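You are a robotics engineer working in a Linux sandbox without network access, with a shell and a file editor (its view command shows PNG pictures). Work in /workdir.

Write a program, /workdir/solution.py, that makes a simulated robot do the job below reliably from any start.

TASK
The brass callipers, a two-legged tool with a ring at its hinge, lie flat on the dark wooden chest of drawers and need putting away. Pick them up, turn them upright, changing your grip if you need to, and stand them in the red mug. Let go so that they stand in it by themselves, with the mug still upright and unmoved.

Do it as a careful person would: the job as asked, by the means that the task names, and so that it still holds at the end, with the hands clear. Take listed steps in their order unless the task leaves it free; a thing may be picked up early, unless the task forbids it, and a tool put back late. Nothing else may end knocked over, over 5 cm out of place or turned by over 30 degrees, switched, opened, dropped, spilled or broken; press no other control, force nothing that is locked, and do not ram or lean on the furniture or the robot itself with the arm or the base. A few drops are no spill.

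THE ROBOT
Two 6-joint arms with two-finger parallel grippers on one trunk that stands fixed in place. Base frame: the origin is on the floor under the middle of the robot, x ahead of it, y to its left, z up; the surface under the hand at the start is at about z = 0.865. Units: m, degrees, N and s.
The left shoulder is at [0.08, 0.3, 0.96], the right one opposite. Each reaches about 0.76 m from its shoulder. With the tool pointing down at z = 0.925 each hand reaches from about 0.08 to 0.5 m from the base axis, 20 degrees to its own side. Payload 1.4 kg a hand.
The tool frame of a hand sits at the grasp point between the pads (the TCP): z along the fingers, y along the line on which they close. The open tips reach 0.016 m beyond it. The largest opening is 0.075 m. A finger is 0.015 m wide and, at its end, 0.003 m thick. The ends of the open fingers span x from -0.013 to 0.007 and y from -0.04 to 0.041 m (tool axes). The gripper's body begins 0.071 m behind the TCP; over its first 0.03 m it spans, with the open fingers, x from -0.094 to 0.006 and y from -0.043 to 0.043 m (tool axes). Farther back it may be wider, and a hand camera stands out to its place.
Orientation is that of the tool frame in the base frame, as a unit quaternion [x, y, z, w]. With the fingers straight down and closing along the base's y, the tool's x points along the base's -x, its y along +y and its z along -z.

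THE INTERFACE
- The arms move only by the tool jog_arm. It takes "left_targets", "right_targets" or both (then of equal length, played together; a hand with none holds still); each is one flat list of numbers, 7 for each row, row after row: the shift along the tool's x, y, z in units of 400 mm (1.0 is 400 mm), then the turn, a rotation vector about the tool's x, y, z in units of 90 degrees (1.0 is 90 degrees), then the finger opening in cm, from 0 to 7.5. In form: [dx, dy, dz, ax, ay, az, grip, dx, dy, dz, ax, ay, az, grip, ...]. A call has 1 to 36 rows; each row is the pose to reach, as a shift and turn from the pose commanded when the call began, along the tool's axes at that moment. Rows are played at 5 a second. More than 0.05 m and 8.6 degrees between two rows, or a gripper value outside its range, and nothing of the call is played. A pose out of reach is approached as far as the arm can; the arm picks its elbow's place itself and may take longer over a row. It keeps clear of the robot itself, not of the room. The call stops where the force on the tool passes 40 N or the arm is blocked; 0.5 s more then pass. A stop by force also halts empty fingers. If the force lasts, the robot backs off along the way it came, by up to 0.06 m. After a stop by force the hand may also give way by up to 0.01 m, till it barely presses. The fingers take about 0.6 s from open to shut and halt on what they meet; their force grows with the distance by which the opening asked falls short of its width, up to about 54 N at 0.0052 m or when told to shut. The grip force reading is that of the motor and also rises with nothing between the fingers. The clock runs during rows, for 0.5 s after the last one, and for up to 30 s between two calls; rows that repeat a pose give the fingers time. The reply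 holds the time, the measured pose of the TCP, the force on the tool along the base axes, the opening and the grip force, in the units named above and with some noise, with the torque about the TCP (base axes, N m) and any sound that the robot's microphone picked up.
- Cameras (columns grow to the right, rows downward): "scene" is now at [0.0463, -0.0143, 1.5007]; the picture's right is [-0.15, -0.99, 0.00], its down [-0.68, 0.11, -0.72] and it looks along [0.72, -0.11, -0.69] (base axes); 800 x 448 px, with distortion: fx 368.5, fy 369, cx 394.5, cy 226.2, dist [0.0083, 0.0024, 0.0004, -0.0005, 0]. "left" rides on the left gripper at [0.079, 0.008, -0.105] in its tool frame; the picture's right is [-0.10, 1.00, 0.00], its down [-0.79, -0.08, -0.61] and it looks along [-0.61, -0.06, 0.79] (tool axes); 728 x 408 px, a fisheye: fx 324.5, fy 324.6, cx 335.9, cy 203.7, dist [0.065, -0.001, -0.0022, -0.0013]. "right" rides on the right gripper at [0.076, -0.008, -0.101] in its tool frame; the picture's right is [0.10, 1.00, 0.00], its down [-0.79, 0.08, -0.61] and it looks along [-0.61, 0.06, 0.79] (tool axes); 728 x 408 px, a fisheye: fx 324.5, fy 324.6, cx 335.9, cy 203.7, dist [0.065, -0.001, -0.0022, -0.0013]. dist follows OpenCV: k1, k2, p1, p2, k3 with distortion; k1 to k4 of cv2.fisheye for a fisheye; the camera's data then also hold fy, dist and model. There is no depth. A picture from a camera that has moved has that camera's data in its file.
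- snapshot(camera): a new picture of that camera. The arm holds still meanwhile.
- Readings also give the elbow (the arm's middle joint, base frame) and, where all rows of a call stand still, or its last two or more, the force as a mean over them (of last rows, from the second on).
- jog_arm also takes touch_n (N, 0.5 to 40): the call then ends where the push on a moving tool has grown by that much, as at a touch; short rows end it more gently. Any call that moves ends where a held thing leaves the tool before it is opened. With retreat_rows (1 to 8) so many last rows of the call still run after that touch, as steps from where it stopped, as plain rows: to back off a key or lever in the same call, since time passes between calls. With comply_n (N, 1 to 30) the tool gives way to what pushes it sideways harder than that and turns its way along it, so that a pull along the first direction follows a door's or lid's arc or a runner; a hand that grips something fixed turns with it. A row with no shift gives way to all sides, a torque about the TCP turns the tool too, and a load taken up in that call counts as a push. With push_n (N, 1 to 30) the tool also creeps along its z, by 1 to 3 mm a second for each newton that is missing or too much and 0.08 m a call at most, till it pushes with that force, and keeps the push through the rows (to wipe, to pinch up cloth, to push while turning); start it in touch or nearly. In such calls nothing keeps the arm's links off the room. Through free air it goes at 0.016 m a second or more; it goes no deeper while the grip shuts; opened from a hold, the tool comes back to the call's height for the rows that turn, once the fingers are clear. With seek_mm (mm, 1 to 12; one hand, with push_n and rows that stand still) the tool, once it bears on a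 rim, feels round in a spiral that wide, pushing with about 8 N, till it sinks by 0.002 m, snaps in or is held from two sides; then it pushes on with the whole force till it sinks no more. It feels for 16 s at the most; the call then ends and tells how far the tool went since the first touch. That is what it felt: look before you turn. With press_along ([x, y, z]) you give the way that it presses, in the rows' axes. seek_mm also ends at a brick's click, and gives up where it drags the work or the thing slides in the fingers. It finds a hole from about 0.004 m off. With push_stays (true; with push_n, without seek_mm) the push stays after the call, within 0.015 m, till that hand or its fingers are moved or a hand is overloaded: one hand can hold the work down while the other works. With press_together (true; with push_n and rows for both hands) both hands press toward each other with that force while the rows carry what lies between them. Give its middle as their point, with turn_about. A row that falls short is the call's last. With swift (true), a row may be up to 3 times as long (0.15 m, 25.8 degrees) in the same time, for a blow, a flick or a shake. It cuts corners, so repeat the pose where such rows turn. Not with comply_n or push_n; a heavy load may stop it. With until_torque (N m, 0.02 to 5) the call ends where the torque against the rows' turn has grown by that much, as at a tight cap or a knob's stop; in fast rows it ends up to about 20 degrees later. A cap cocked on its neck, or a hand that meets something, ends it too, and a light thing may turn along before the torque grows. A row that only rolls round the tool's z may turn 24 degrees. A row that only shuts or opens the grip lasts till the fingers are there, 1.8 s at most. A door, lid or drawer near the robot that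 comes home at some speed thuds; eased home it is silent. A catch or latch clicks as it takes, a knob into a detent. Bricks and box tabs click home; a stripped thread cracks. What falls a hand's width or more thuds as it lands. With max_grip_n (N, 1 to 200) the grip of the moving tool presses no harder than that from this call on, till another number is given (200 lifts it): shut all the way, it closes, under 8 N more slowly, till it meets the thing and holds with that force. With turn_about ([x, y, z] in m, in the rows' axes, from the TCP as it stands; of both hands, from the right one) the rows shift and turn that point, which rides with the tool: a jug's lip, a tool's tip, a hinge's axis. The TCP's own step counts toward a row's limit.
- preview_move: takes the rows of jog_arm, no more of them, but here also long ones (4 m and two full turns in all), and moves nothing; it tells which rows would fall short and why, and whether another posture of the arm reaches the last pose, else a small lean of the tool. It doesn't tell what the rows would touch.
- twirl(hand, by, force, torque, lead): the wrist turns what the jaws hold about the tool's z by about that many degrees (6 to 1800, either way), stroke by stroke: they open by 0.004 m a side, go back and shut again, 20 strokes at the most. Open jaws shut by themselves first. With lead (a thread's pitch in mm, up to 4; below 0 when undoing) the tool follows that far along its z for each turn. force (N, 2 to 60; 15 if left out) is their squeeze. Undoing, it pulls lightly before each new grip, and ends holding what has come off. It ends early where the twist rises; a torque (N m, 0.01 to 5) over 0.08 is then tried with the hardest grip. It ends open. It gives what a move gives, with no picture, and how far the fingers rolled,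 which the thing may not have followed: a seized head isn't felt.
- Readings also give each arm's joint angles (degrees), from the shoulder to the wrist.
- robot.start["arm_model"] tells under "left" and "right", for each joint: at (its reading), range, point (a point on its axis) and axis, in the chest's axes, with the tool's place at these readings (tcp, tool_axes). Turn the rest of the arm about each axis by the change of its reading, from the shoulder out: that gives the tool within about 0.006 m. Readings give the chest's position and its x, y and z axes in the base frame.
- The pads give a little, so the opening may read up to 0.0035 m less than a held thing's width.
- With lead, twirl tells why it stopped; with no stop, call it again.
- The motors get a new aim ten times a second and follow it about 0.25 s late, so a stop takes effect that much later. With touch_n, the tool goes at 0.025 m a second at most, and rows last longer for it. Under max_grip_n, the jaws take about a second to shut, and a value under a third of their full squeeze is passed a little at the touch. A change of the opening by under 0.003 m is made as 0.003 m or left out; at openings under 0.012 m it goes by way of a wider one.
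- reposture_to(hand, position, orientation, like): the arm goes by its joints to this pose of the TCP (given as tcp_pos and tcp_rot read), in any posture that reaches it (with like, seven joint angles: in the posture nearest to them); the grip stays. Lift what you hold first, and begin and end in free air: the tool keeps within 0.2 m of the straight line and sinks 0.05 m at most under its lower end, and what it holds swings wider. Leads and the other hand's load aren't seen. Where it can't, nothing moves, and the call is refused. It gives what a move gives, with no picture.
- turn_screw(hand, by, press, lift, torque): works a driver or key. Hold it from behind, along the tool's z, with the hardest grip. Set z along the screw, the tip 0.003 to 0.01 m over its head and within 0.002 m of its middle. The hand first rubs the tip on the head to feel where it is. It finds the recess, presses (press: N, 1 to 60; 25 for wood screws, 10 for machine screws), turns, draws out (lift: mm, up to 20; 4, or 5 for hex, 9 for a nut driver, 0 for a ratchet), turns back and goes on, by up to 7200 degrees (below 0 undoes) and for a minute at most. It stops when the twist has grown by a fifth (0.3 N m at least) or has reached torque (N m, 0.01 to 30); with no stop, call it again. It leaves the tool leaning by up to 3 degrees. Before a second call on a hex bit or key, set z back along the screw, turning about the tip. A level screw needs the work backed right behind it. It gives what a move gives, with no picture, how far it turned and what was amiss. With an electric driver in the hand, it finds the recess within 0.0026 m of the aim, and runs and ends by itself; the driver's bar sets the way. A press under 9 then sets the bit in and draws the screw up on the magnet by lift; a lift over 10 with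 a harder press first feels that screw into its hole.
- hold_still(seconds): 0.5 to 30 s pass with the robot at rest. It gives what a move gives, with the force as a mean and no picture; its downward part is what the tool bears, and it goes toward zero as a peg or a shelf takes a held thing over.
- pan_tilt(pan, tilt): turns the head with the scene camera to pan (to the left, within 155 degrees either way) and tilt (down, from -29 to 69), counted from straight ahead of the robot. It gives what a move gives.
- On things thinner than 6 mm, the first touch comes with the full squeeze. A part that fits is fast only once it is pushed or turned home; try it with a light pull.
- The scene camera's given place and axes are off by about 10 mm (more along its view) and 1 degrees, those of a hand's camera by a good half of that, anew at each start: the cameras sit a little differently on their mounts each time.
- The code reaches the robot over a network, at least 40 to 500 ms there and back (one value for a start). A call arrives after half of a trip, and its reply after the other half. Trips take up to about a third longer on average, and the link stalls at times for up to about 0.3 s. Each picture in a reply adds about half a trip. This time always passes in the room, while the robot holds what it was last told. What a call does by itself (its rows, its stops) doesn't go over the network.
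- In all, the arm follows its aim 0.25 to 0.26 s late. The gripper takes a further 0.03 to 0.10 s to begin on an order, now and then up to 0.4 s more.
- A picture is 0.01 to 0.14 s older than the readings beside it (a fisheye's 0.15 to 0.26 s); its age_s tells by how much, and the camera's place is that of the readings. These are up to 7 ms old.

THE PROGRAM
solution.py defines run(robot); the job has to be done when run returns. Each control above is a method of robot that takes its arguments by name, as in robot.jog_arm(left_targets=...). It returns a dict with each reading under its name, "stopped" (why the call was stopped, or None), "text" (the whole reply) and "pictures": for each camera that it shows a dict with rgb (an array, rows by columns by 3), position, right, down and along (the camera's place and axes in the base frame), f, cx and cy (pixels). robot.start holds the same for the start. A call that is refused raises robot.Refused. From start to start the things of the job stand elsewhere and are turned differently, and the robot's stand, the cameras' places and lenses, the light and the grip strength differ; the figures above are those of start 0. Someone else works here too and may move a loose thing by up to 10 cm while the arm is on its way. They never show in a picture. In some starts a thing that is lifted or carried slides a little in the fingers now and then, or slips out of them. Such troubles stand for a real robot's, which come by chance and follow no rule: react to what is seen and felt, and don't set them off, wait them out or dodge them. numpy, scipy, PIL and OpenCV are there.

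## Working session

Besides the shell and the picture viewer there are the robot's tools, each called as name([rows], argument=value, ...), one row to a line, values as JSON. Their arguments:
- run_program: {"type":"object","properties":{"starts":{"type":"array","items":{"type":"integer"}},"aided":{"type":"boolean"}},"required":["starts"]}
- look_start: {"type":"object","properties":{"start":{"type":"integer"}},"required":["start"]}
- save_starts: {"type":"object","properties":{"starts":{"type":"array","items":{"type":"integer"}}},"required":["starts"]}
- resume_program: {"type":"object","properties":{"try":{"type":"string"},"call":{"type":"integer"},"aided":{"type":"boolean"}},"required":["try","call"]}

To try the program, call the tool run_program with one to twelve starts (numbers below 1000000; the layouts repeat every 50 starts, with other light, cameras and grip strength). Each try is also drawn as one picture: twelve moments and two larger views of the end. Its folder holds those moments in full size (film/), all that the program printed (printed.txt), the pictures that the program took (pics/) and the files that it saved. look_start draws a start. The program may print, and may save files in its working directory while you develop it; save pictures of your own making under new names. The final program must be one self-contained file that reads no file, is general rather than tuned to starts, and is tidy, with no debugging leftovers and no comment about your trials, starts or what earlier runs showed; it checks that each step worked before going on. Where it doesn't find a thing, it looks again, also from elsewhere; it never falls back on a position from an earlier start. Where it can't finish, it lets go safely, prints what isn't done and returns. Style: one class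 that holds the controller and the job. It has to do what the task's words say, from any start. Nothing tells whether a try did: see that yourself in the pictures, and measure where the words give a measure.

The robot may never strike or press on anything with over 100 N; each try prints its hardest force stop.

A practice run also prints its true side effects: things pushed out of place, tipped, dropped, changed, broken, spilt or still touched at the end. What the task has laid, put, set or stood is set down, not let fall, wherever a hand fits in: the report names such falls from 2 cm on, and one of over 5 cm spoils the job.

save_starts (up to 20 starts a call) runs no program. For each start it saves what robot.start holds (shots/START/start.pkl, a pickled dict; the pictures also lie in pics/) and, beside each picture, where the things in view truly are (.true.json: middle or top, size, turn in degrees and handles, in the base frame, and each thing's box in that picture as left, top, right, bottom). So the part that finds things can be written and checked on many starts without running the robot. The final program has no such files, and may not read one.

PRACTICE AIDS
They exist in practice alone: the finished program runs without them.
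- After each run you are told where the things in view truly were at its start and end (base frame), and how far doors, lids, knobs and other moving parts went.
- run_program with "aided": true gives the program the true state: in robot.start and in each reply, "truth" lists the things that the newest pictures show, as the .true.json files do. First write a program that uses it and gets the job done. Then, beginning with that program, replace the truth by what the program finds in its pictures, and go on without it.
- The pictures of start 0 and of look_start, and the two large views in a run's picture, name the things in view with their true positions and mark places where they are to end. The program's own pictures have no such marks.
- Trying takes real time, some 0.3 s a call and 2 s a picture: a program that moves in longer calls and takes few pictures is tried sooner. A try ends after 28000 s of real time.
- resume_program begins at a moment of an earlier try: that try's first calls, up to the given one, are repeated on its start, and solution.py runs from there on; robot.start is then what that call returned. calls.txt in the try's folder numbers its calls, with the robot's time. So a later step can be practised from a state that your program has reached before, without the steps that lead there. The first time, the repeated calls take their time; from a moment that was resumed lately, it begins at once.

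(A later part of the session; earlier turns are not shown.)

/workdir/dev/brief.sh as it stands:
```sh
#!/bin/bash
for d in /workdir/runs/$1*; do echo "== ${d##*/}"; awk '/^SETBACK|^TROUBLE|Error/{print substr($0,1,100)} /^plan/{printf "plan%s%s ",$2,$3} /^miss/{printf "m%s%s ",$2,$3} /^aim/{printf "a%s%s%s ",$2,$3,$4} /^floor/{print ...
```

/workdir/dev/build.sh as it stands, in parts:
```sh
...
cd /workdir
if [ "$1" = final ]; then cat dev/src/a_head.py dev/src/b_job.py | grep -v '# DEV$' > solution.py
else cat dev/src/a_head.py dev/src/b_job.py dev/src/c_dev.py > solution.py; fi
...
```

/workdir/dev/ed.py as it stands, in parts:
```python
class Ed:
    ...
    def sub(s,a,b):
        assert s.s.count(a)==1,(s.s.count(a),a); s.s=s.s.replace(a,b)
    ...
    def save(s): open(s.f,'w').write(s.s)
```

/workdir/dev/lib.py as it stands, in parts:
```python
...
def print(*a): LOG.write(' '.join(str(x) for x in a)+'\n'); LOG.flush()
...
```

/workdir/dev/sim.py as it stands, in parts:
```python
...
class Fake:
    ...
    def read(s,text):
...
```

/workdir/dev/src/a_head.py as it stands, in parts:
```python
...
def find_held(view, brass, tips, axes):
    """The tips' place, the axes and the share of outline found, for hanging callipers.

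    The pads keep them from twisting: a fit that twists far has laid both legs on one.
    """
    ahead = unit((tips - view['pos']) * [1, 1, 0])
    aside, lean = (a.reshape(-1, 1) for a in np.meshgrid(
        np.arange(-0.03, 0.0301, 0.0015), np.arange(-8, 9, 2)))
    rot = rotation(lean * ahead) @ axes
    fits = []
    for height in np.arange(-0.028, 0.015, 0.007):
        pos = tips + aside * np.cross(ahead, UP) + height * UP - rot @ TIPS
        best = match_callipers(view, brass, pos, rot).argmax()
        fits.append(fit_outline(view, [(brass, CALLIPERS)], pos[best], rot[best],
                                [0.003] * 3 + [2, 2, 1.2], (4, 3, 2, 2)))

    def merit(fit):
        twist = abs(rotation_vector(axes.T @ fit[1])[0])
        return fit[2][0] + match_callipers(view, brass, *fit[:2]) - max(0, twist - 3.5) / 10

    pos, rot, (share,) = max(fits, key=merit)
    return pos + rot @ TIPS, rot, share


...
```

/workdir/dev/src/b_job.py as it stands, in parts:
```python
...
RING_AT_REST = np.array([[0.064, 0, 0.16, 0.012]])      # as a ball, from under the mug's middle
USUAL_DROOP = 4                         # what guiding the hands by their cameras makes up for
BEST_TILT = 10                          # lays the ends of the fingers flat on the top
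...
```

```bash
cd /workdir; dev/brief.sh 039; for s in 84 134 372; do echo "=== $s"; grep -B1 -A3 '^miss' runs/039_start$s/log.txt | grep -v '^--' | cut -c1-130 | head -48; grep '^gauged\|^droop\|^aim\|^held\|^mount' runs/039_start$s/log.txt | cut -c1-150; done
```

```text
== 039_start134
st0.493 st0.497 st0.498 plan1.463(right, plan2.304(right, m[1.7,2.8, SETBACK stopped in row 5 (right hand): the held thing left the tool; the commanded pose is now the m
SETBACK the callipers are not where they were seen
plan1.790(right, m[-0.9,1.4, a[13.9,-8.5,27.9]mm a[1.8,0.7,24.9]mm fl0.004 st1.798 
== 039_start372
st0.487 st0.477 st0.481 plan2.862(right, plan5.282(right, st0.505 m[2.6,4.2, a[15.4,-7.7,36.3]mm a[6.8,-7.8,33.3]mm a[4.1,-3.1,41.0]mm a[-0.6,-3.9,19.2]mm fl0.004 st1.377 
== 039_start84
st0.540 st0.516 st0.532 plan1.598(right, plan2.431(right, st0.351 SETBACK the callipers are not where they were seen
st0.471 plan1.771(right, plan2.866(right, st0.409 m[0.6,-0.1, SETBACK stopped in row 5 (right hand): the held thing left the tool; the commanded pose is now the m
st0.428 m[1.8,1.0, SETBACK stopped in row 5 (right hand): the held thing left the tool; the commanded pose is now the m
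st0.450 m[3.2,0.2, SETBACK stopped in row 5 (right hand): the held thing left the tool; the commanded pose is now the m
st0.418 m[3.3,-0.4, SETBACK stopped in row 5 (right hand): the held thing left the tool; the commanded pose is now the m
st0.409 m[2.1,1.2, a[11.3,-5.3,30.2]mm a[5.6,-4.0,21.5]mm a[1.5,1.6,34.2]mm fl-0.000 st1.126 
=== 84
follow 0.890 [0.448, -0.0729, 0.8755] [-1.5, 0.5, 0.9]mm [0.0687, -0.205, 0.2267] 0.469
miss [0.6, -0.1, -1.0]mm
#82 t174 r at 446 -73 885.3 lag 0 -0 4 r0.3 g20.6 
#83 t176 r at 445 -75 924.3 lag -1 -2 -7 r0.7 g0.0 ['stopped in row 5 (right hand): the held thing left the tool; the commanded po
SETBACK stopped in row 5 (right hand): the held thing left the tool; the commanded pose is now the measured one
follow 0.890 [0.448, -0.0744, 0.8752] [-1.4, 0.1, 0.6]mm [-0.0525, -0.5487, 0.136] 0.468
miss [1.8, 1.0, -0.9]mm
#102 t202 r at 449 -75 885.0 lag 2 -0 5 r0.5 g21.0 
#103 t204 r at 447 -77 924.7 lag -0 -2 -5 r0.6 g0.0 ['stopped in row 5 (right hand): the held thing left the tool; the commanded p
SETBACK stopped in row 5 (right hand): the held thing left the tool; the commanded pose is now the measured one
follow 0.890 [0.451, -0.077, 0.8748] [-1.8, 0.6, 0.2]mm [0.0876, -0.311, 0.1235] 0.462
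miss [3.2, 0.2, -0.7]mm
#122 t229 r at 451 -76 885.2 lag 1 -1 5 r0.8 g20.6 
#123 t232 r at 450 -78 929.3 lag -0 -2 -1 r0.4 g0.0 ['stopped in row 5 (right hand): the held thing left the tool; the commanded p
SETBACK stopped in row 5 (right hand): the held thing left the tool; the commanded pose is now the measured one
follow 0.890 [0.4504, -0.0784, 0.8745] [-1.3, 0.2, 0.1]mm [0.1436, -0.5162, 0.1801] 0.454
miss [3.3, -0.4, -0.6]mm
#142 t257 r at 451 -77 885.2 lag 1 1 5 r0.4 g20.6 
#143 t260 r at 450 -79 929.7 lag 0 -1 -0 r0.2 g0.0 ['stopped in row 5 (right hand): the held thing left the tool; the commanded po
SETBACK stopped in row 5 (right hand): the held thing left the tool; the commanded pose is now the measured one
follow 0.900 [0.4533, -0.0782, 0.8744] [-1.6, 1.0, 0.0]mm [0.0206, -0.3653, 0.1821] 0.461
miss [2.1, 1.2, -0.3]mm
#162 t285 r at 453 -80 884.9 lag 0 -1 5 r0.4 g20.6 
#163 t287 r at 451 -81 925.1 lag -2 -3 -5 r0.6 g20.6 
#164 snap right [0.419, -0.121, 0.909] y-66 t91 [0.411, -0.003]
droop left 0 1.820 2.360
droop left 2.090 -0.318 0.242
gauged left 2.052 margin 19.033 [0.2688, 0.1169, 1.1001]
droop right 0 10.243 8.948
droop right 9.595 1.029 0.200
gauged right 10.210 margin 17.990 [0.2634, -0.1365, 1.1001]
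mount [7.8, -1.4, 3.2]mm
held scene [-0.8, 5.8, 6.0]mm [18.3, 51.1, -91.9]mm 0.703
held left [14.5, 10.8, -14.6]mm [-1.3, 1.9, 0.5] 0.642
held left [4.9, 8.3, -18.3]mm [0.7, -0.4, 2.8] 0.733
aim [11.3, -5.3, 30.2]mm error [16.3, 6.8, -20.5]mm lean [0.1617, 0.1417, 0.9766]
held left [1.6, -1.8, -0.0]mm [0.2844, -0.1469, 1.5733] 0.761
held left [-1.6, -1.6, -13.5]mm [-0.2866, 0.3598, 0.3256] 0.654
aim [5.6, -4.0, 21.5]mm error [19.0, 4.9, -21.6]mm lean [0.1721, 0.1542, 0.9729]
held scene [3.1, -0.3, 8.6]mm [-0.3068, -0.5704, -0.5262] 0.617
held left [1.4, -1.4, 9.0]mm [-2.6, 2.0, -0.5] 0.632
held left [3.3, 0.2, 3.6]mm [0.7, -0.4, 2.4] 0.791
aim [1.5, 1.6, 34.2]mm error [16.6, 6.0, -15.6]mm lean [0.1586, 0.1484, 0.9761]
=== 134
follow 0.880 [0.4861, -0.1067, 0.8746] [-1.6, 2.3, -0.3]mm [0.195, -0.8603, 0.4055] 0.506
miss [1.7, 2.8, -0.0]mm
#59 t94 r at 486 -110 885.2 lag 1 1 5 r0.7 g20.8 
#60 t96 r at 487 -110 934.1 lag 2 0 4 r0.9 g0.0 ['stopped in row 5 (right hand): the held thing left the tool; the commanded pose 
SETBACK stopped in row 5 (right hand): the held thing left the tool; the commanded pose is now the measured one
follow 0.900 [0.4756, -0.0641, 0.8755] [-1.1, 0.7, 0.2]mm [0.2126, -0.9271, 0.1264] 0.503
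miss [-0.9, 1.4, -0.1]mm
#107 t171 r at 478 -68 885.9 lag 3 -2 5 r1.0 g20.8 
#108 t172 r at 475 -68 922.3 lag 0 -2 -9 r1.3 g20.6 
#109 snap right [0.451, -0.119, 0.904] y-45 t89 [0.411, -0.003]
droop left 0 2.002 2.113
droop left 2.057 -0.128 0.018
gauged left 2.002 margin 18.959 [0.269, 0.1192, 1.1001]
droop right 0 10.310 9.046
droop right 9.678 0.828 -0.086
gauged right 10.049 margin 18.199 [0.265, -0.1337, 1.1001]
mount [-1.8, 2.1, 8.5]mm
held scene [-2.3, 8.1, 11.2]mm [1.2032, 0.1208, 0.4108] 0.698
held left [12.4, 11.7, -19.9]mm [-0.2, 1.9, 0.4] 0.778
held left [4.8, 9.8, -15.8]mm [0.9, -0.2, 3.0] 0.752
aim [13.9, -8.5, 27.9]mm error [16.1, 8.3, -19.0]mm lean [0.1641, 0.1538, 0.9744]
held left [1.8, -1.1, 4.3]mm [0.8, 0.4, 2.7] 0.818
held left [-2.0, -1.6, -3.2]mm [-0.682, 1.1916, 0.073] 0.778
aim [1.8, 0.7, 24.9]mm error [15.9, 7.6, -14.6]mm lean [0.1802, 0.1647, 0.9697]
=== 372
follow 0.830 [0.4943, -0.1283, 0.8769] [-1.6, -0.5, 0.6]mm [0.2378, -0.906, 0.1376] 0.442
miss [2.6, 4.2, -1.1]mm
#63 t104 r at 498 -128 887.2 lag 2 -1 5 r0.6 g20.4 
#64 t106 r at 497 -129 933.5 lag 1 -1 1 r0.3 g20.4 
#65 snap right [0.487, -0.179, 0.915] y-12 t89 [0.465, 0.194]
droop left 0 2.125 2.391
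droop left 2.258 -0.161 0.093
gauged left 2.224 margin 14.463 [0.2693, 0.2377, 1.0999]
droop right 0 4.000 3.436
droop right 3.718 0.515 -0.097
gauged right 3.927 margin 16.973 [0.3327, 0.0297, 1.0999]
mount [8.3, -7.7, 10.9]mm
held left [13.1, 8.2, -28.6]mm [-1.3995, 1.4714, -0.9197] 0.779
held left [3.8, 5.5, -25.8]mm [-0.9, -0.2, 1.8] 0.744
aim [15.4, -7.7, 36.3]mm error [17.8, 2.1, -28.8]mm lean [0.1748, 0.0915, 0.9803]
held left [-6.5, -3.6, -0.3]mm [-2.5, 4.0, 0.8] 0.795
held left [-1.7, -8.5, -4.1]mm [-4.8, 1.1, 0.4] 0.751
aim [6.8, -7.8, 33.3]mm error [13.6, -5.3, -30.8]mm lean [0.172, 0.071, 0.9825]
held left [1.6, -1.1, 5.0]mm [-3.4, 0.5, 1.6] 0.740
held left [0.4, 2.1, 4.4]mm [-2.1, 3.8, 0.5] 0.735
aim [4.1, -3.1, 41.0]mm error [16.8, -6.5, -25.4]mm lean [0.1758, 0.0799, 0.9812]
held left [-2.3, 0.7, -1.4]mm [-1.7, 3.9, 0.7] 0.848
held left [-0.1, -1.4, -2.7]mm [-4.2, 1.5, 1.3] 0.772
aim [-0.6, -3.9, 19.2]mm error [15.4, -7.1, -26.6]mm lean [0.1931, 0.109, 0.9751]
```

```bash
cd /workdir; cat > dev/slips.py <<'E'
import glob,re,os,collections
out=collections.defaultdict(list)
for d in sorted(glob.glob('runs/0*')):
    n=int(d[5:8]); s=int(d.split('start')[1])
    if n<20 or not os.path.exists(d+'/log.txt'): continue
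    L=open(d+'/log.txt').read().split('\n'); ev=[]
    for i,l in enumerate(L):
        if l.startswith('miss') and i+2<len(L):
            m=re.search(r' g(\S+)',L[i+1])
            if m and float(m.group(1))<30:
                nxt=L[i+2]; res='L' if 'left the tool' in nxt else '.'
                if res=='.':
                    for k in L[i+3:]:
                        if k.startswith('miss') or k.startswith('floor'): break
                        if 'left the tool' in k or 'slipped out' in k: res='C'; break
                ev.append('%s%s'%(m.group(1),res))
    out[s%50].append('%d:'%s+','.join(ev))
for k in sorted(out): print(k,' '.join(out[k]))
E
python3 dev/slips.py
```

```text
0 250:20.7. 400:20.6.
1 101:20.7. 1:20.8. 151:20.6. 351:20.7.
2 252:20.7. 302:20.9.
3 103:20.7C,20.7. 103:20.7. 253:20.7.
4 254:20.6C,20.6C,20.6C,20.6L,20.6. 304:20.5.
5 105:20.8. 5:20.7. 155:20.6L,20.6. 155:20.6. 205:20.7. 355:20.7C,20.7L,20.5. 455:20.7.
6 256:20.7.
7 207:20.9L,20.9. 357:20.6.
8 108:20.8. 208:20.7. 308:20.9.
9 109:20.5.,20.8. 109:20.8. 259:20.7.
10 110:20.8. 110:20.8. 210:20.7. 360:20.5.,20.8.,20.5L,20.5.,20.5.,20.5.,20.8L,20.5.,20.8.,20.8C,20.8.,20.5.,20.8.,20.8C 360:20.8.
11 261: 261:20.6C,20.8. 311:20.5.
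12 212:20.7. 312:20.6L,20.6.
13 113:20.7C,20.5. 113:20.7. 163:20.7. 113:20.7. 363:20.8. 413:20.7.
14 264:20.8. 514:20.9.
15 115:20.5. 215:20.6. 365:20.5L,20.8. 365:20.6.
16 16:20.7. 316:20.9. 466:20.6.
17 117:20.7. 267:20.7L,20.7C,20.7.
18 368:20.7.
19 269:20.7C,20.7.
20 20:20.9. 370:20.9.
21 321:20.7.
22 122:20.6L,20.6C,20.6.,20.6.,20.7.,20.7.,20.7C 122:20.7L,20.6C,20.6. 172:20.6. 172:20.9. 222:20.6L,20.6. 372:20.8. 372:20.4.
23 273:20.8. 273:20.8. 323:20.6.
24 24:20.5. 374:20.8. 474:20.5C,20.8.
25 125:20.6. 225:20.8. 375:20.5. 425:20.8. 475:20.7.
26 226:20.6. 376:20.7.
27 127:20.7. 327:20.7.
28 278:20.6.
29 329:20.5. 429:21.0. 479:20.7.
34 184: 34:20.9L,20.7C 84: 134:20.8C,20.8L,20.8. 84:20.6. 134:20.8L,20.8. 84:20.6L,21.0L,20.6L,20.6L,20.6.
```

```bash
cd /workdir; python3 - <<'E'
import sys; sys.path.insert(0,'dev')
from ed import Ed
e=Ed('b_job.py'); e.sub("USUAL_DROOP = 4 ","USUAL_DROOP = 3 "); e.save()
e=Ed('a_head.py'); e.sub("np.arange(-0.028, 0.015, 0.007)","np.arange(-0.035, 0.015, 0.007)"); e.save()
E
dev/build.sh; rm -rf dev/src_v13; cp -r dev/src dev/src_v13
```

```text
1530 solution.py
```

run_program(starts=[606,608,616,622,609,607,610,634])

```text
start 606: the program ran to its end; ended at 207 s after 132 calls; force stops 0; side effects: none; picture: runs/040_start606/film.png
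truly, at the start (base frame, m): brass map callipers middle [0.573, -0.07, 0.872], turned -90.0 degrees; red mug top [0.438, 0.076, 0.872], turned -71.0 degrees; magnifying glass middle [0.49, -0.27, 0.874], turned -90.0 degrees; wax tin middle [0.48, -0.47, 0.876], turned -90.0 degrees; plan chest paper drawer middle [0.528, -0.24, 0.754], slid to 0.0 (shut 0.0, open 0.344); book middle [0.602, 0.353, 0.9], turned -90.0 degrees; book middle [0.606, 0.382, 0.901], turned -90.0 degrees; mug middle [0.444, 0.059, 0.912], turned -71.0 degrees; book middle [0.612, 0.443, 0.911], turned -90.0 degrees; book middle [0.63, 0.413, 0.918], turned -90.0 degrees; book middle [0.607, 0.497, 0.893], turned -90.0 degrees; polishing pad middle [0.63, -0.47, 0.88]; book middle [0.635, 0.469, 0.914], turned -90.0 degrees; plan chest prints drawer middle [0.528, -0.24, 0.632], slid to 0.0 (shut 0.0, open 0.344); book middle [0.61, 0.523, 0.891], turned -90.0 degrees; duster middle [0.48, -0.6, 0.88]
truly, at the end (base frame, m): brass map callipers middle [0.456, 0.096, 0.956], turned -42.0 degrees; red mug top [0.438, 0.076, 0.872], turned -71.0 degrees; magnifying glass middle [0.49, -0.27, 0.874], turned -90.0 degrees; wax tin middle [0.48, -0.47, 0.876], turned -90.0 degrees; duster middle [0.48, -0.6, 0.88]; mug middle [0.444, 0.059, 0.912], turned -71.0 degrees; book middle [0.602, 0.353, 0.9], turned -90.0 degrees; book middle [0.606, 0.382, 0.901], turned -90.0 degrees; plan chest paper drawer middle [0.528, -0.24, 0.754], slid to 0.0 (shut 0.0, open 0.344); book middle [0.612, 0.443, 0.911], turned -90.0 degrees; book middle [0.63, 0.413, 0.918], turned -90.0 degrees; book middle [0.607, 0.497, 0.893], turned -90.0 degrees; book middle [0.61, 0.523, 0.891], turned -90.0 degrees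; book middle [0.635, 0.469, 0.914], turned -90.0 degrees; polishing pad middle [0.63, -0.47, 0.88]; book middle [0.613, 0.557, 0.901], turned -90.0 degrees
truly, parts that move: plan chest paper drawer slides from 0 (shut) to 344 (open) mm: 0 at the start, 0 to 0 on the way, 0 at the end; plan chest prints drawer slides from 0 (shut) to 344 (open) mm: 0 at the start, 0 to 0 on the way, 0 at the end; wax drawer slides from 0 (shut) to 104 (open) mm: -0 at the start, -0 to -0 on the way, -0 at the end; thread drawer slides from 0 (shut) to 104 (open) mm: 0 at the start, 0 to 0 on the way, 0 at the end; corners drawer slides from 0 (shut) to 104 (open) mm: -0 at the start, -0 to -0 on the way, -0 at the end; chalk drawer slides from 0 (shut) to 104 (open) mm: -0 at the start, -0 to -0 on the way, -0 at the end; plan chest railways drawer slides from 0 (shut) to 344 (open) mm: 0 at the start, 0 to 0 on the way, 0 at the end; screws drawer slides from 0 (shut) to 104 (open) mm: 0 at the start, 0 to 0 on the way, 0 at the end
Setback: the callipers are not where they were seen
The callipers stand in the mug.

start 608: the program ran to its end; ended at 179 s after 97 calls; force stops 0; side effects: none; picture: runs/040_start608/film.png
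truly, at the start (base frame, m): brass map callipers middle [0.573, -0.02, 0.872], turned -90.0 degrees; red mug top [0.541, 0.143, 0.872], turned 102.0 degrees; magnifying glass middle [0.49, -0.22, 0.874], turned -90.0 degrees; wax tin middle [0.48, -0.42, 0.876], turned -90.0 degrees; plan chest paper drawer middle [0.528, -0.19, 0.754], slid to 0.0 (shut 0.0, open 0.344); polishing pad middle [0.63, -0.42, 0.88]; duster middle [0.48, -0.55, 0.88]; mug middle [0.537, 0.161, 0.912], turned 102.0 degrees; plan chest prints drawer middle [0.528, -0.19, 0.632], slid to 0.0 (shut 0.0, open 0.344); book middle [0.602, 0.403, 0.9], turned -90.0 degrees; book middle [0.606, 0.432, 0.901], turned -90.0 degrees; book middle [0.612, 0.493, 0.911], turned -90.0 degrees; book middle [0.63, 0.463, 0.918], turned -90.0 degrees; wax drawer middle [0.726, -0.3, 1.071], slid to -0.0 (shut 0.0, open 0.104); book middle [0.607, 0.547, 0.893], turned -90.0 degrees; wax packet middle [0.75, -0.3, 1.067], turned -91.0 degrees
truly, at the end (base frame, m): brass map callipers middle [0.56, 0.161, 0.956], turned -45.0 degrees; red mug top [0.541, 0.143, 0.872], turned 102.0 degrees; wax tin middle [0.48, -0.42, 0.876], turned -90.0 degrees; magnifying glass middle [0.49, -0.22, 0.874], turned -90.0 degrees; duster middle [0.48, -0.55, 0.88]; book middle [0.602, 0.403, 0.9], turned -90.0 degrees; mug middle [0.537, 0.161, 0.912], turned 102.0 degrees; book middle [0.606, 0.432, 0.901], turned -90.0 degrees; book middle [0.612, 0.493, 0.911], turned -90.0 degrees; plan chest paper drawer middle [0.528, -0.19, 0.754], slid to 0.0 (shut 0.0, open 0.344); polishing pad middle [0.63, -0.42, 0.88]; book middle [0.63, 0.463, 0.918], turned -90.0 degrees; book middle [0.607, 0.547, 0.893], turned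 -90.0 degrees; book middle [0.635, 0.519, 0.914], turned -90.0 degrees; book middle [0.61, 0.573, 0.891], turned -90.0 degrees; book middle [0.625, 0.591, 0.911], turned -90.0 degrees
truly, parts that move: plan chest paper drawer slides from 0 (shut) to 344 (open) mm: 0 at the start, 0 to 0 on the way, 0 at the end; plan chest prints drawer slides from 0 (shut) to 344 (open) mm: 0 at the start, 0 to 0 on the way, 0 at the end; wax drawer slides from 0 (shut) to 104 (open) mm: -0 at the start, -0 to -0 on the way, -0 at the end; cord drawer slides from 0 (shut) to 104 (open) mm: -0 at the start, -0 to -0 on the way, -0 at the end; thread drawer slides from 0 (shut) to 104 (open) mm: 0 at the start, 0 to 0 on the way, 0 at the end; corners drawer slides from 0 (shut) to 104 (open) mm: -0 at the start, -0 to -0 on the way, -0 at the end; chalk drawer slides from 0 (shut) to 104 (open) mm: -0 at the start, -0 to -0 on the way, -0 at the end; plan chest railways drawer slides from 0 (shut) to 344 (open) mm: 0 at the start, 0 to 0 on the way, 0 at the end
The callipers stand in the mug.

start 616: the program ran to its end; ended at 179 s after 116 calls; force stops 0; side effects: none; picture: runs/040_start616/film.png
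truly, at the start (base frame, m): brass map callipers middle [0.573, -0.07, 0.872], turned -90.0 degrees; red mug top [0.462, 0.031, 0.872], turned 108.0 degrees; magnifying glass middle [0.49, -0.27, 0.874], turned -90.0 degrees; wax tin middle [0.48, -0.47, 0.876], turned -90.0 degrees; plan chest paper drawer middle [0.528, -0.24, 0.754], slid to 0.0 (shut 0.0, open 0.344); book middle [0.602, 0.353, 0.9], turned -90.0 degrees; book middle [0.606, 0.382, 0.901], turned -90.0 degrees; book middle [0.612, 0.443, 0.911], turned -90.0 degrees; book middle [0.63, 0.413, 0.918], turned -90.0 degrees; mug middle [0.456, 0.048, 0.912], turned 108.0 degrees; polishing pad middle [0.63, -0.47, 0.88]; book middle [0.607, 0.497, 0.893], turned -90.0 degrees; plan chest prints drawer middle [0.528, -0.24, 0.632], slid to 0.0 (shut 0.0, open 0.344); book middle [0.635, 0.469, 0.914], turned -90.0 degrees; duster middle [0.48, -0.6, 0.88]; book middle [0.61, 0.523, 0.891], turned -90.0 degrees
truly, at the end (base frame, m): brass map callipers middle [0.487, 0.042, 0.956], turned -65.0 degrees; red mug top [0.462, 0.031, 0.872], turned 108.0 degrees; magnifying glass middle [0.49, -0.27, 0.874], turned -90.0 degrees; wax tin middle [0.48, -0.47, 0.876], turned -90.0 degrees; duster middle [0.48, -0.6, 0.88]; book middle [0.602, 0.353, 0.9], turned -90.0 degrees; book middle [0.606, 0.382, 0.901], turned -90.0 degrees; book middle [0.612, 0.443, 0.911], turned -90.0 degrees; plan chest paper drawer middle [0.528, -0.24, 0.754], slid to 0.0 (shut 0.0, open 0.344); mug middle [0.456, 0.048, 0.912], turned 108.0 degrees; book middle [0.63, 0.413, 0.918], turned -90.0 degrees; book middle [0.607, 0.497, 0.893], turned -90.0 degrees; book middle [0.61, 0.523, 0.891], turned -90.0 degrees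; book middle [0.635, 0.469, 0.914], turned -90.0 degrees; polishing pad middle [0.63, -0.47, 0.88]; book middle [0.613, 0.557, 0.901], turned -90.0 degrees
truly, parts that move: plan chest paper drawer slides from 0 (shut) to 344 (open) mm: 0 at the start, 0 to 0 on the way, 0 at the end; plan chest prints drawer slides from 0 (shut) to 344 (open) mm: 0 at the start, 0 to 0 on the way, 0 at the end; wax drawer slides from 0 (shut) to 104 (open) mm: -0 at the start, -0 to -0 on the way, -0 at the end; thread drawer slides from 0 (shut) to 104 (open) mm: 0 at the start, 0 to 0 on the way, 0 at the end; corners drawer slides from 0 (shut) to 104 (open) mm: -0 at the start, -0 to -0 on the way, -0 at the end; chalk drawer slides from 0 (shut) to 104 (open) mm: -0 at the start, -0 to -0 on the way, -0 at the end; plan chest railways drawer slides from 0 (shut) to 344 (open) mm: 0 at the start, 0 to 0 on the way, 0 at the end; screws drawer slides from 0 (shut) to 104 (open) mm: 0 at the start, 0 to 0 on the way, 0 at the end
The callipers stand in the mug.

start 622: the program ran to its end; ended at 152 s after 99 calls; force stops 0; side effects: none; picture: runs/040_start622/film.png
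truly, at the start (base frame, m): brass map callipers middle [0.623, -0.07, 0.872], turned -90.0 degrees; mug middle [0.461, 0.176, 0.912], turned -103.0 degrees; magnifying glass middle [0.54, -0.27, 0.874], turned -90.0 degrees; wax tin middle [0.53, -0.47, 0.876], turned -90.0 degrees; plan chest paper drawer middle [0.578, -0.24, 0.754], slid to 0.0 (shut 0.0, open 0.344); book middle [0.652, 0.353, 0.9], turned -90.0 degrees; book middle [0.656, 0.382, 0.901], turned -90.0 degrees; book middle [0.662, 0.443, 0.911], turned -90.0 degrees; book middle [0.68, 0.413, 0.918], turned -90.0 degrees; plan chest prints drawer middle [0.578, -0.24, 0.632], slid to 0.0 (shut 0.0, open 0.344); book middle [0.657, 0.497, 0.893], turned -90.0 degrees; duster middle [0.53, -0.6, 0.88]; polishing pad middle [0.68, -0.47, 0.88]; book middle [0.685, 0.469, 0.914], turned -90.0 degrees; book middle [0.66, 0.523, 0.891], turned -90.0 degrees; book middle [0.675, 0.541, 0.911], turned -90.0 degrees
truly, at the end (base frame, m): brass map callipers middle [0.489, 0.206, 0.956], turned -62.0 degrees; red mug top [0.466, 0.194, 0.872], turned -103.0 degrees; mug middle [0.461, 0.176, 0.912], turned -103.0 degrees; magnifying glass middle [0.54, -0.27, 0.874], turned -90.0 degrees; wax tin middle [0.53, -0.47, 0.876], turned -90.0 degrees; duster middle [0.53, -0.6, 0.88]; book middle [0.652, 0.353, 0.9], turned -90.0 degrees; book middle [0.656, 0.382, 0.901], turned -90.0 degrees; plan chest paper drawer middle [0.578, -0.24, 0.754], slid to 0.0 (shut 0.0, open 0.344); book middle [0.662, 0.443, 0.911], turned -90.0 degrees; book middle [0.68, 0.413, 0.918], turned -90.0 degrees; book middle [0.657, 0.497, 0.893], turned -90.0 degrees
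truly, parts that move: plan chest paper drawer slides from 0 (shut) to 344 (open) mm: 0 at the start, 0 to 0 on the way, 0 at the end; plan chest prints drawer slides from 0 (shut) to 344 (open) mm: 0 at the start, 0 to 0 on the way, 0 at the end; plan chest railways drawer slides from 0 (shut) to 344 (open) mm: 0 at the start, 0 to 0 on the way, 0 at the end; wax drawer slides from 0 (shut) to 104 (open) mm: -0 at the start, -0 to -0 on the way, -0 at the end; thread drawer slides from 0 (shut) to 104 (open) mm: 0 at the start, 0 to 0 on the way, 0 at the end; cord drawer slides from 0 (shut) to 104 (open) mm: -0 at the start, -0 to -0 on the way, -0 at the end; corners drawer slides from 0 (shut) to 104 (open) mm: -0 at the start, -0 to -0 on the way, -0 at the end; chalk drawer slides from 0 (shut) to 104 (open) mm: -0 at the start, -0 to -0 on the way, -0 at the end
The callipers stand in the mug.

start 609: the program ran to its end; ended at 187 s after 117 calls; force stops 0; side effects: none; picture: runs/040_start609/film.png
truly, at the start (base frame, m): brass map callipers middle [0.623, -0.07, 0.872], turned -90.0 degrees; red mug top [0.493, 0.176, 0.872], turned 36.0 degrees; magnifying glass middle [0.54, -0.27, 0.874], turned -90.0 degrees; mug middle [0.507, 0.187, 0.912], turned 36.0 degrees; wax tin middle [0.53, -0.47, 0.876], turned -90.0 degrees; plan chest paper drawer middle [0.578, -0.24, 0.754], slid to 0.0 (shut 0.0, open 0.344); book middle [0.652, 0.353, 0.9], turned -90.0 degrees; book middle [0.656, 0.382, 0.901], turned -90.0 degrees; book middle [0.662, 0.443, 0.911], turned -90.0 degrees; book middle [0.68, 0.413, 0.918], turned -90.0 degrees; plan chest prints drawer middle [0.578, -0.24, 0.632], slid to 0.0 (shut 0.0, open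 0.344); book middle [0.657, 0.497, 0.893], turned -90.0 degrees; duster middle [0.53, -0.6, 0.88]; polishing pad middle [0.68, -0.47, 0.88]; book middle [0.685, 0.469, 0.914], turned -90.0 degrees; book middle [0.66, 0.523, 0.891], turned -90.0 degrees
truly, at the end (base frame, m): brass map callipers middle [0.503, 0.201, 0.956], turned -22.0 degrees; red mug top [0.493, 0.176, 0.872], turned 36.0 degrees; mug middle [0.507, 0.186, 0.912], turned 36.0 degrees; magnifying glass middle [0.54, -0.27, 0.874], turned -90.0 degrees; wax tin middle [0.53, -0.47, 0.876], turned -90.0 degrees; duster middle [0.53, -0.6, 0.88]; book middle [0.652, 0.353, 0.9], turned -90.0 degrees; book middle [0.656, 0.382, 0.901], turned -90.0 degrees; plan chest paper drawer middle [0.578, -0.24, 0.754], slid to 0.0 (shut 0.0, open 0.344); book middle [0.662, 0.443, 0.911], turned -90.0 degrees; book middle [0.68, 0.413, 0.918], turned -90.0 degrees; book middle [0.657, 0.497, 0.893], turned -90.0 degrees
truly, parts that move: plan chest paper drawer slides from 0 (shut) to 344 (open) mm: 0 at the start, 0 to 0 on the way, 0 at the end; plan chest prints drawer slides from 0 (shut) to 344 (open) mm: 0 at the start, 0 to 0 on the way, 0 at the end; plan chest railways drawer slides from 0 (shut) to 344 (open) mm: 0 at the start, 0 to 0 on the way, 0 at the end; wax drawer slides from 0 (shut) to 104 (open) mm: -0 at the start, -0 to -0 on the way, -0 at the end; thread drawer slides from 0 (shut) to 104 (open) mm: 0 at the start, 0 to 0 on the way, 0 at the end; corners drawer slides from 0 (shut) to 104 (open) mm: -0 at the start, -0 to -0 on the way, -0 at the end; chalk drawer slides from 0 (shut) to 104 (open) mm: -0 at the start, -0 to -0 on the way, -0 at the end; screws drawer slides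 from 0 (shut) to 104 (open) mm: 0 at the start, 0 to 0 on the way, 0 at the end
Setback: the callipers have been moved
The callipers stand in the mug.

start 607: the program ran to its end; ended at 295 s after 149 calls; force stops 0; side effects: none; picture: runs/040_start607/film.png
truly, at the start (base frame, m): brass map callipers middle [0.573, -0.02, 0.872], turned -90.0 degrees; red mug top [0.53, 0.099, 0.872], turned -7.0 degrees; magnifying glass middle [0.49, -0.22, 0.874], turned -90.0 degrees; wax tin middle [0.48, -0.42, 0.876], turned -90.0 degrees; plan chest paper drawer middle [0.528, -0.19, 0.754], slid to 0.0 (shut 0.0, open 0.344); duster middle [0.48, -0.55, 0.88]; polishing pad middle [0.63, -0.42, 0.88]; plan chest prints drawer middle [0.528, -0.19, 0.632], slid to 0.0 (shut 0.0, open 0.344); mug middle [0.548, 0.097, 0.912], turned -7.0 degrees; book middle [0.602, 0.403, 0.9], turned -90.0 degrees; book middle [0.606, 0.432, 0.901], turned -90.0 degrees; book middle [0.612, 0.493, 0.911], turned -90.0 degrees; book middle [0.63, 0.463, 0.918], turned -90.0 degrees; wax drawer middle [0.726, -0.3, 1.071], slid to -0.0 (shut 0.0, open 0.104); book middle [0.607, 0.547, 0.893], turned -90.0 degrees; book middle [0.635, 0.519, 0.914], turned -90.0 degrees
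truly, at the end (base frame, m): brass map callipers middle [0.542, 0.123, 0.956], turned -26.0 degrees; red mug top [0.53, 0.099, 0.872], turned -7.0 degrees; wax tin middle [0.48, -0.42, 0.876], turned -90.0 degrees; magnifying glass middle [0.49, -0.22, 0.874], turned -90.0 degrees; duster middle [0.48, -0.55, 0.88]; book middle [0.602, 0.403, 0.9], turned -90.0 degrees; book middle [0.606, 0.432, 0.901], turned -90.0 degrees; book middle [0.612, 0.493, 0.911], turned -90.0 degrees; mug middle [0.548, 0.097, 0.912], turned -7.0 degrees; book middle [0.63, 0.463, 0.918], turned -90.0 degrees; polishing pad middle [0.63, -0.42, 0.88]; plan chest paper drawer middle [0.528, -0.19, 0.754], slid to 0.0 (shut 0.0, open 0.344); book middle [0.607, 0.547, 0.893], turned -90.0 degrees; book middle [0.635, 0.519, 0.914], turned -90.0 degrees; book middle [0.61, 0.573, 0.891], turned -90.0 degrees; book middle [0.625, 0.591, 0.911], turned -90.0 degrees
truly, parts that move: plan chest paper drawer slides from 0 (shut) to 344 (open) mm: 0 at the start, 0 to 0 on the way, 0 at the end; plan chest prints drawer slides from 0 (shut) to 344 (open) mm: 0 at the start, 0 to 0 on the way, 0 at the end; wax drawer slides from 0 (shut) to 104 (open) mm: -0 at the start, -0 to -0 on the way, -0 at the end; cord drawer slides from 0 (shut) to 104 (open) mm: -0 at the start, -0 to -0 on the way, -0 at the end; thread drawer slides from 0 (shut) to 104 (open) mm: 0 at the start, 0 to 0 on the way, 0 at the end; corners drawer slides from 0 (shut) to 104 (open) mm: -0 at the start, -0 to -0 on the way, -0 at the end; chalk drawer slides from 0 (shut) to 104 (open) mm: -0 at the start, -0 to -0 on the way, -0 at the end; plan chest railways drawer slides from 0 (shut) to 344 (open) mm: 0 at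 the start, 0 to 0 on the way, 0 at the end
Setback: the callipers are not where they were seen
The callipers stand in the mug.

start 610: the program ran to its end; ended at 291 s after 141 calls; force stops 0; side effects: none; picture: runs/040_start610/film.png
truly, at the start (base frame, m): brass map callipers middle [0.573, -0.02, 0.872], turned -90.0 degrees; red mug top [0.492, 0.163, 0.872], turned -4.0 degrees; magnifying glass middle [0.49, -0.22, 0.874], turned -90.0 degrees; wax tin middle [0.48, -0.42, 0.876], turned -90.0 degrees; plan chest paper drawer middle [0.528, -0.19, 0.754], slid to 0.0 (shut 0.0, open 0.344); mug middle [0.51, 0.162, 0.912], turned -4.0 degrees; duster middle [0.48, -0.55, 0.88]; polishing pad middle [0.63, -0.42, 0.88]; plan chest prints drawer middle [0.528, -0.19, 0.632], slid to 0.0 (shut 0.0, open 0.344); book middle [0.602, 0.403, 0.9], turned -90.0 degrees; book middle [0.606, 0.432, 0.901], turned -90.0 degrees; book middle [0.612, 0.493, 0.911], turned -90.0 degrees; book middle [0.63, 0.463, 0.918], turned -90.0 degrees; wax drawer middle [0.726, -0.3, 1.071], slid to -0.0 (shut 0.0, open 0.104); book middle [0.607, 0.547, 0.893], turned -90.0 degrees; book middle [0.635, 0.519, 0.914], turned -90.0 degrees
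truly, at the end (base frame, m): brass map callipers middle [0.502, 0.187, 0.956], turned -21.0 degrees; red mug top [0.492, 0.163, 0.872], turned -4.0 degrees; wax tin middle [0.48, -0.42, 0.876], turned -90.0 degrees; magnifying glass middle [0.49, -0.22, 0.874], turned -90.0 degrees; duster middle [0.48, -0.55, 0.88]; mug middle [0.51, 0.162, 0.912], turned -4.0 degrees; book middle [0.602, 0.403, 0.9], turned -90.0 degrees; book middle [0.606, 0.432, 0.901], turned -90.0 degrees; book middle [0.612, 0.493, 0.911], turned -90.0 degrees; book middle [0.63, 0.463, 0.918], turned -90.0 degrees; plan chest paper drawer middle [0.528, -0.19, 0.754], slid to 0.0 (shut 0.0, open 0.344); polishing pad middle [0.63, -0.42, 0.88]; book middle [0.607, 0.547, 0.893], turned -90.0 degrees; book middle [0.635, 0.519, 0.914], turned -90.0 degrees; book middle [0.61, 0.573, 0.891], turned -90.0 degrees; book middle [0.625, 0.591, 0.911], turned -90.0 degrees
truly, parts that move: plan chest paper drawer slides from 0 (shut) to 344 (open) mm: 0 at the start, 0 to 0 on the way, 0 at the end; plan chest prints drawer slides from 0 (shut) to 344 (open) mm: 0 at the start, 0 to 0 on the way, 0 at the end; wax drawer slides from 0 (shut) to 104 (open) mm: -0 at the start, -0 to -0 on the way, -0 at the end; cord drawer slides from 0 (shut) to 104 (open) mm: -0 at the start, -0 to -0 on the way, -0 at the end; thread drawer slides from 0 (shut) to 104 (open) mm: 0 at the start, 0 to 0 on the way, 0 at the end; corners drawer slides from 0 (shut) to 104 (open) mm: -0 at the start, -0 to -0 on the way, -0 at the end; chalk drawer slides from 0 (shut) to 104 (open) mm: -0 at the start, -0 to -0 on the way, -0 at the end; plan chest railways drawer slides from 0 (shut) to 344 (open) mm: 0 at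 the start, 0 to 0 on the way, 0 at the end
Setback: the callipers have been moved
The callipers stand in the mug.

start 634: the program ran to its end; ended at 158 s after 113 calls; force stops 0; side effects: none; picture: runs/040_start634/film.png
truly, at the start (base frame, m): brass map callipers middle [0.573, -0.07, 0.872], turned -90.0 degrees; red mug top [0.411, -0.003, 0.872], turned 95.0 degrees; magnifying glass middle [0.49, -0.27, 0.874], turned -90.0 degrees; wax tin middle [0.48, -0.47, 0.876], turned -90.0 degrees; plan chest paper drawer middle [0.528, -0.24, 0.754], slid to 0.0 (shut 0.0, open 0.344); book middle [0.602, 0.353, 0.9], turned -90.0 degrees; book middle [0.606, 0.382, 0.901], turned -90.0 degrees; book middle [0.612, 0.443, 0.911], turned -90.0 degrees; book middle [0.63, 0.413, 0.918], turned -90.0 degrees; book middle [0.607, 0.497, 0.893], turned -90.0 degrees; polishing pad middle [0.63, -0.47, 0.88]; book middle [0.635, 0.469, 0.914], turned -90.0 degrees; plan chest prints drawer middle [0.528, -0.24, 0.632], slid to 0.0 (shut 0.0, open 0.344); mug middle [0.409, 0.015, 0.912], turned 95.0 degrees; book middle [0.61, 0.523, 0.891], turned -90.0 degrees; duster middle [0.48, -0.6, 0.88]
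truly, at the end (base frame, m): brass map callipers middle [0.431, 0.014, 0.956], turned -48.0 degrees; red mug top [0.411, -0.003, 0.872], turned 95.0 degrees; magnifying glass middle [0.49, -0.27, 0.874], turned -90.0 degrees; wax tin middle [0.48, -0.47, 0.876], turned -90.0 degrees; duster middle [0.48, -0.6, 0.88]; book middle [0.602, 0.353, 0.9], turned -90.0 degrees; book middle [0.606, 0.382, 0.901], turned -90.0 degrees; plan chest paper drawer middle [0.528, -0.24, 0.754], slid to 0.0 (shut 0.0, open 0.344); book middle [0.612, 0.443, 0.911], turned -90.0 degrees; book middle [0.63, 0.413, 0.918], turned -90.0 degrees; mug middle [0.409, 0.015, 0.912], turned 95.0 degrees; book middle [0.607, 0.497, 0.893], turned -90.0 degrees; book middle [0.61, 0.523, 0.891], turned -90.0 degrees; book middle [0.635, 0.469, 0.914], turned -90.0 degrees; polishing pad middle [0.63, -0.47, 0.88]; book middle [0.613, 0.557, 0.901], turned -90.0 degrees
truly, parts that move: plan chest paper drawer slides from 0 (shut) to 344 (open) mm: 0 at the start, 0 to 0 on the way, 0 at the end; plan chest prints drawer slides from 0 (shut) to 344 (open) mm: 0 at the start, 0 to 0 on the way, 0 at the end; wax drawer slides from 0 (shut) to 104 (open) mm: -0 at the start, -0 to -0 on the way, -0 at the end; thread drawer slides from 0 (shut) to 104 (open) mm: 0 at the start, 0 to 0 on the way, 0 at the end; corners drawer slides from 0 (shut) to 104 (open) mm: -0 at the start, -0 to -0 on the way, -0 at the end; chalk drawer slides from 0 (shut) to 104 (open) mm: -0 at the start, -0 to -0 on the way, -0 at the end; plan chest railways drawer slides from 0 (shut) to 344 (open) mm: 0 at the start, 0 to 0 on the way, 0 at the end; screws drawer slides from 0 (shut) to 104 (open) mm: 0 at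 the start, 0 to 0 on the way, 0 at the end
The callipers stand in the mug.
```

```bash
cd /workdir; dev/brief.sh 040; for d in runs/040*; do echo "== $d"; grep '^droop\|^gauged' $d/log.txt | awk '/^droop/{printf "(%s %s) ",$4,$5} /^gauged/{printf "=> %s %s m%s; ",$2,$3,$5} END{print ""}'; grep -m1 '^aim' $d/log.txt | cut -c1-100; grep '^agree' $d/log.txt | tr '\n' ' '; echo; grep -c blocked $d/log.txt; grep cpu $d/log.txt; done
```

```text
== 040_start606
st0.307 st0.323 st0.303 plan1.205(right, plan2.063(right, st0.321 SETBACK the callipers are not where they were seen
st0.298 plan1.970(right, st0.298 m[3.5,1.4, a[14.0,-3.1,59.3]mm a[2.9,-4.4,19.4]mm a[2.4,-1.1,24.3]mm fl-0.000 st1.152 
== 040_start607
plan3.364(right, plan3.419(right, SETBACK the callipers are not where they were seen
plan1.484(right, m[5.7,-1.1, m[0.4,1.2, a[7.6,3.5,60.3]mm a[5.7,4.4,29.4]mm a[-1.5,-1.8,18.4]mm fl-0.004 st1.552 
== 040_start608
st0.343 st0.361 st0.335 plan1.215(right, plan3.416(right, st0.352 m[-1.7,1.3, a[-1.0,-2.7,57.0]mm a[-0.7,-2.0,35.2]mm fl0.003 st1.291 
== 040_start609
st0.281 st0.261 plan3.826(right, plan3.915(right, SETBACK the callipers have been moved
st0.271 m[0.4,-1.2, a[13.4,1.2,69.3]mm a[4.0,5.1,29.1]mm a[-0.3,-1.3,25.5]mm fl0.003 st1.279 
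== 040_start610
st0.346 st0.350 st0.340 plan2.962(right, plan2.231(right, st0.340 SETBACK the callipers have been moved
st0.327 plan0.767(right, plan1.689(right, st0.348 m[7.9,-4.0, m[1.0,0.7, a[-6.0,8.4,73.2]mm a[1.4,2.3,37.2]mm fl0.004 st1.399 
== 040_start616
plan1.306(right, plan2.154(right, st0.336 m[-1.5,1.5, a[9.7,-6.5,58.1]mm a[1.0,1.2,24.5]mm TROUBLE not in
a[7.5,-0.6,57.0]mm a[1.0,0.1,24.9]mm fl-0.003 st1.137 
== 040_start622
st0.472 st0.484 st0.478 plan3.375(right, plan3.970(right, st0.485 m[-2.2,-0.4, a[18.1,-8.8,57.2]mm a[1.4,-2.4,20.2]mm fl0.004 st1.262 
== 040_start634
st0.417 st0.382 st0.462 plan1.867(right, plan2.860(right, m[4.5,3.6, m[2.7,-0.6, a[9.4,-20.7,35.5]mm a[5.0,-2.8,34.9]mm a[-0.8,-0.9,27.3]mm fl0.001 st1.777 
== runs/040_start606
(-0.413 1.314) (-0.821 0.886) => left 0.483 m17.058; (3.951 3.631) (0.321 0.078) => right 3.991 m20.921; 
aim [14.0, -3.1, 59.3]mm error [14.0, 10.4, 1.2]mm lean [0.1479, 0.1437, 0.9785]
agree [-7.0, 22.5, -0.0]mm -0.582 agree [-7.8, 22.5, -0.0]mm -0.507 agree [9.6, -0.9, -0.0]mm -0.655 agree [-1.6, 1.6, -0.0]mm -1.138 agree [2.4, -0.1, -0.0]mm -0.872 
0
cpu 57.594
== runs/040_start607
(0.387 0.263) (0.077 -0.055) => left 0.336 m20.863; (-2.568 -3.993) (0.498 -0.654) => right -3.359 m15.905; 
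aim [7.6, 3.5, 60.3]mm error [2.1, 11.5, -0.8]mm lean [0.0598, 0.1879, 0.9804]
agree [-14.1, -11.1, -0.0]mm 0.738 agree [-12.9, -11.3, -0.0]mm 0.797 agree [5.5, 3.6, 0.0]mm 1.536 agree [-1.9, 1.9, 0.0]mm 1.817 agree [-1.3, 8.7, 0.0]mm 2.109 
0
cpu 113.303
== runs/040_start608
(-1.549 -1.356) (-0.241 0.068) => left -1.539 m19.390; (2.647 3.163) (-0.072 0.473) => right 3.105 m17.149; 
aim [-1.0, -2.7, 57.0]mm error [2.5, 0.2, -2.1]mm lean [0.1524, 0.1294, 0.9798]
agree [31.5, 13.9, -0.0]mm 0.378 agree [31.3, 14.0, -0.0]mm 0.453 agree [-5.5, -0.8, 0.0]mm -0.219 
0
cpu 58.867
== runs/040_start609
(2.930 3.919) (-0.334 0.754) => left 3.634 m17.662; (-2.361 -3.604) (0.622 -0.511) => right -2.927 m40.355; 
aim [13.4, 1.2, 69.3]mm error [3.5, 16.0, 4.6]mm lean [0.0956, 0.3091, 0.9462]
agree [-14.0, -30.5, -0.0]mm -1.882 agree [-14.7, -30.5, -0.0]mm -1.878 agree [54.9, 41.6, 0.0]mm -2.104 agree [8.0, 17.1, 0.0]mm -1.283 agree [8.0, 17.1, 0.0]mm -1.281 
0
cpu 61.281
== runs/040_start610
(2.802 2.709) (0.192 0.103) => left 2.903 m18.419; (-2.693 -2.683) (-0.084 0.023) => right -2.718 m10.483; 
aim [-6.0, 8.4, 73.2]mm error [-10.6, 1.4, 15.4]mm lean [0.0422, 0.1166, 0.9923]
agree [-18.5, -27.8, -0.0]mm 0.420 agree [-23.5, -36.5, -0.0]mm 0.481 agree [64.1, 16.8, -0.0]mm 0.753 agree [6.9, 10.9, -0.0]mm 0.683 agree [-0.3, 9.5, 0.0]mm 0.976 
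0
cpu 228.451
== runs/040_start616
(3.363 3.266) (-9.075 0.988) => left -0.729 m19.232; (5.124 4.605) (0.549 0.107) => right 5.193 m20.821; 
aim [9.7, -6.5, 58.1]mm error [12.0, 4.8, -1.8]mm lean [0.1573, 0.1322, 0.9787]
agree [-3.8, 10.4, -0.0]mm 1.215 agree [6.3, -1.8, 0.0]mm 0.888 
0
cpu 34.874
== runs/040_start622
(1.564 1.202) (0.317 0.041) => left 1.562 m17.200; (5.093 6.364) (-0.669 0.642) => right 5.715 m15.846; 
aim [18.1, -8.8, 57.2]mm error [20.5, 3.6, -1.7]mm lean [0.1724, 0.0833, 0.9815]
agree [-21.3, 41.3, -0.0]mm 2.149 agree [-21.4, 41.9, -0.0]mm 2.260 agree [8.3, -2.4, 0.0]mm 1.951 
0
cpu 34.349
== runs/040_start634
(1.015 2.238) (-0.495 0.693) => left 1.725 m18.325; (11.110 10.181) (0.689 0.300) => right 11.139 m18.408; 
aim [9.4, -20.7, 35.5]mm error [21.5, -6.7, -20.1]mm lean [0.169, 0.1441, 0.975]
agree [3.2, 11.6, -0.0]mm -1.947 agree [3.0, -0.3, -0.0]mm -2.142 
10
cpu 29.939
```

```bash
cd /workdir; grep -B14 -A14 'TROUBLE' runs/040_start616/log.txt | cut -c1-170; sed -n 10,20p runs/040_start616/log.txt | cut -c1-150
```

```text
held left [-0.1, -1.1, -1.0]mm [-1.422, 0.2315, -0.6411] 0.800
#69 t117 l at 334 194 1098.6 lag 1 -0 -1 r0.6 g75.0 
#70 snap left None None
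mug 0.990 [0.4694, 0.0286, 0.8786] [-0.7, -2.4, -0.0] (0.721, 0.993)
held left [1.0, -2.8, 1.5]mm [-2.0, 0.7, -0.5] 0.556
aim [1.0, 1.2, 24.5]mm error [9.9, 4.0, -2.1]mm lean [0.1741, 0.1482, 0.9735]
#71 t119 r at 464 53 1103.0 lag 0 1 -8 r1.7 g20.6 
#72 t120 r at 464 51 1098.7 lag -1 -1 -0 r0.8 g20.6 
#73 t121 r at 467 53 1085.7 lag 0 -1 -1 r0.9 g20.6 
#74 t123 r at 465 52 1074.2 lag -0 -1 -1 r0.9 g20.6 
#75 t124 r at 466 54 1062.0 lag 0 -0 -1 r0.9 g20.6 
#76 t125 r at 465 53 1055.6 lag -0 -0 -2 r1.1 g20.6 
#77 snap right None None
gripped [2.2, 0.7, 1.6]mm [2.8, -6.1, -4.6] 0.390
TROUBLE not in
#78 t128 r at 467 54 1130.7 lag 1 1 -16 r2.0 g20.6 
#79 snap right None None
gripped [2.2, 0.7, 1.6]mm [2.5, -1.5, -3.7] 0.413
#80 t131 l at 250 359 990.7 lag 0 -1 1 r0.6 g75.0 
#81 t132 r at 471 55 1141.7 lag -3 -2 -4 r0.8 g20.6 
posts (((90, 33), (90, 42), (85, 33)), ((45, 42), (50, 42), (55, 42)))
#82 snap right None None
gripped [2.1, 0.7, 1.6]mm [2.4, -1.7, -3.6] 0.400
#83 snap scene None None
mug 0.890 [0.4621, 0.0458, 0.8651] [72.1, 18.4, 0.0]mm (0.587, 1.000)
held scene [1.0, 4.3, 7.5]mm [-2.1, -0.6, -0.1] 0.600
#84 t136 l at 332 195 1100.8 lag -1 1 1 r0.8 g75.0 
#85 snap left None None
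mug 0.980 [0.4686, 0.0272, 0.8779] [-0.8, -2.6, 0.0] (0.720, 0.978)
lying 0.480 [0.6133, -0.066, 0.87] -0.299 0.961
#7 t15 l at 292 148 1097.6 lag -3 3 -2 r0.4 g75.0 
#8 snap scene None None
mug 0.860 [0.4595, 0.0375, 0.8651] [0.1025, 0.0186, 0.0] (0.602, 1.000)
#9 snap left None None
mug 0.910 [0.4656, 0.0239, 0.8844] [-1.8, -2.9, 0.0] (0.563, 0.960)
droop left 0 3.363 3.266
mug 0.910 [0.4464, 0.0389, 0.8717] [6.3, 6.7, 0.0] (0.526, 0.557)
droop left 3.315 -9.075 0.988
gauged left -0.729 margin 19.232 [0.295, 0.1454, 1.1]
#10 t18 l at 248 360 993.8 lag -1 1 4 r0.4 g75.0 
```

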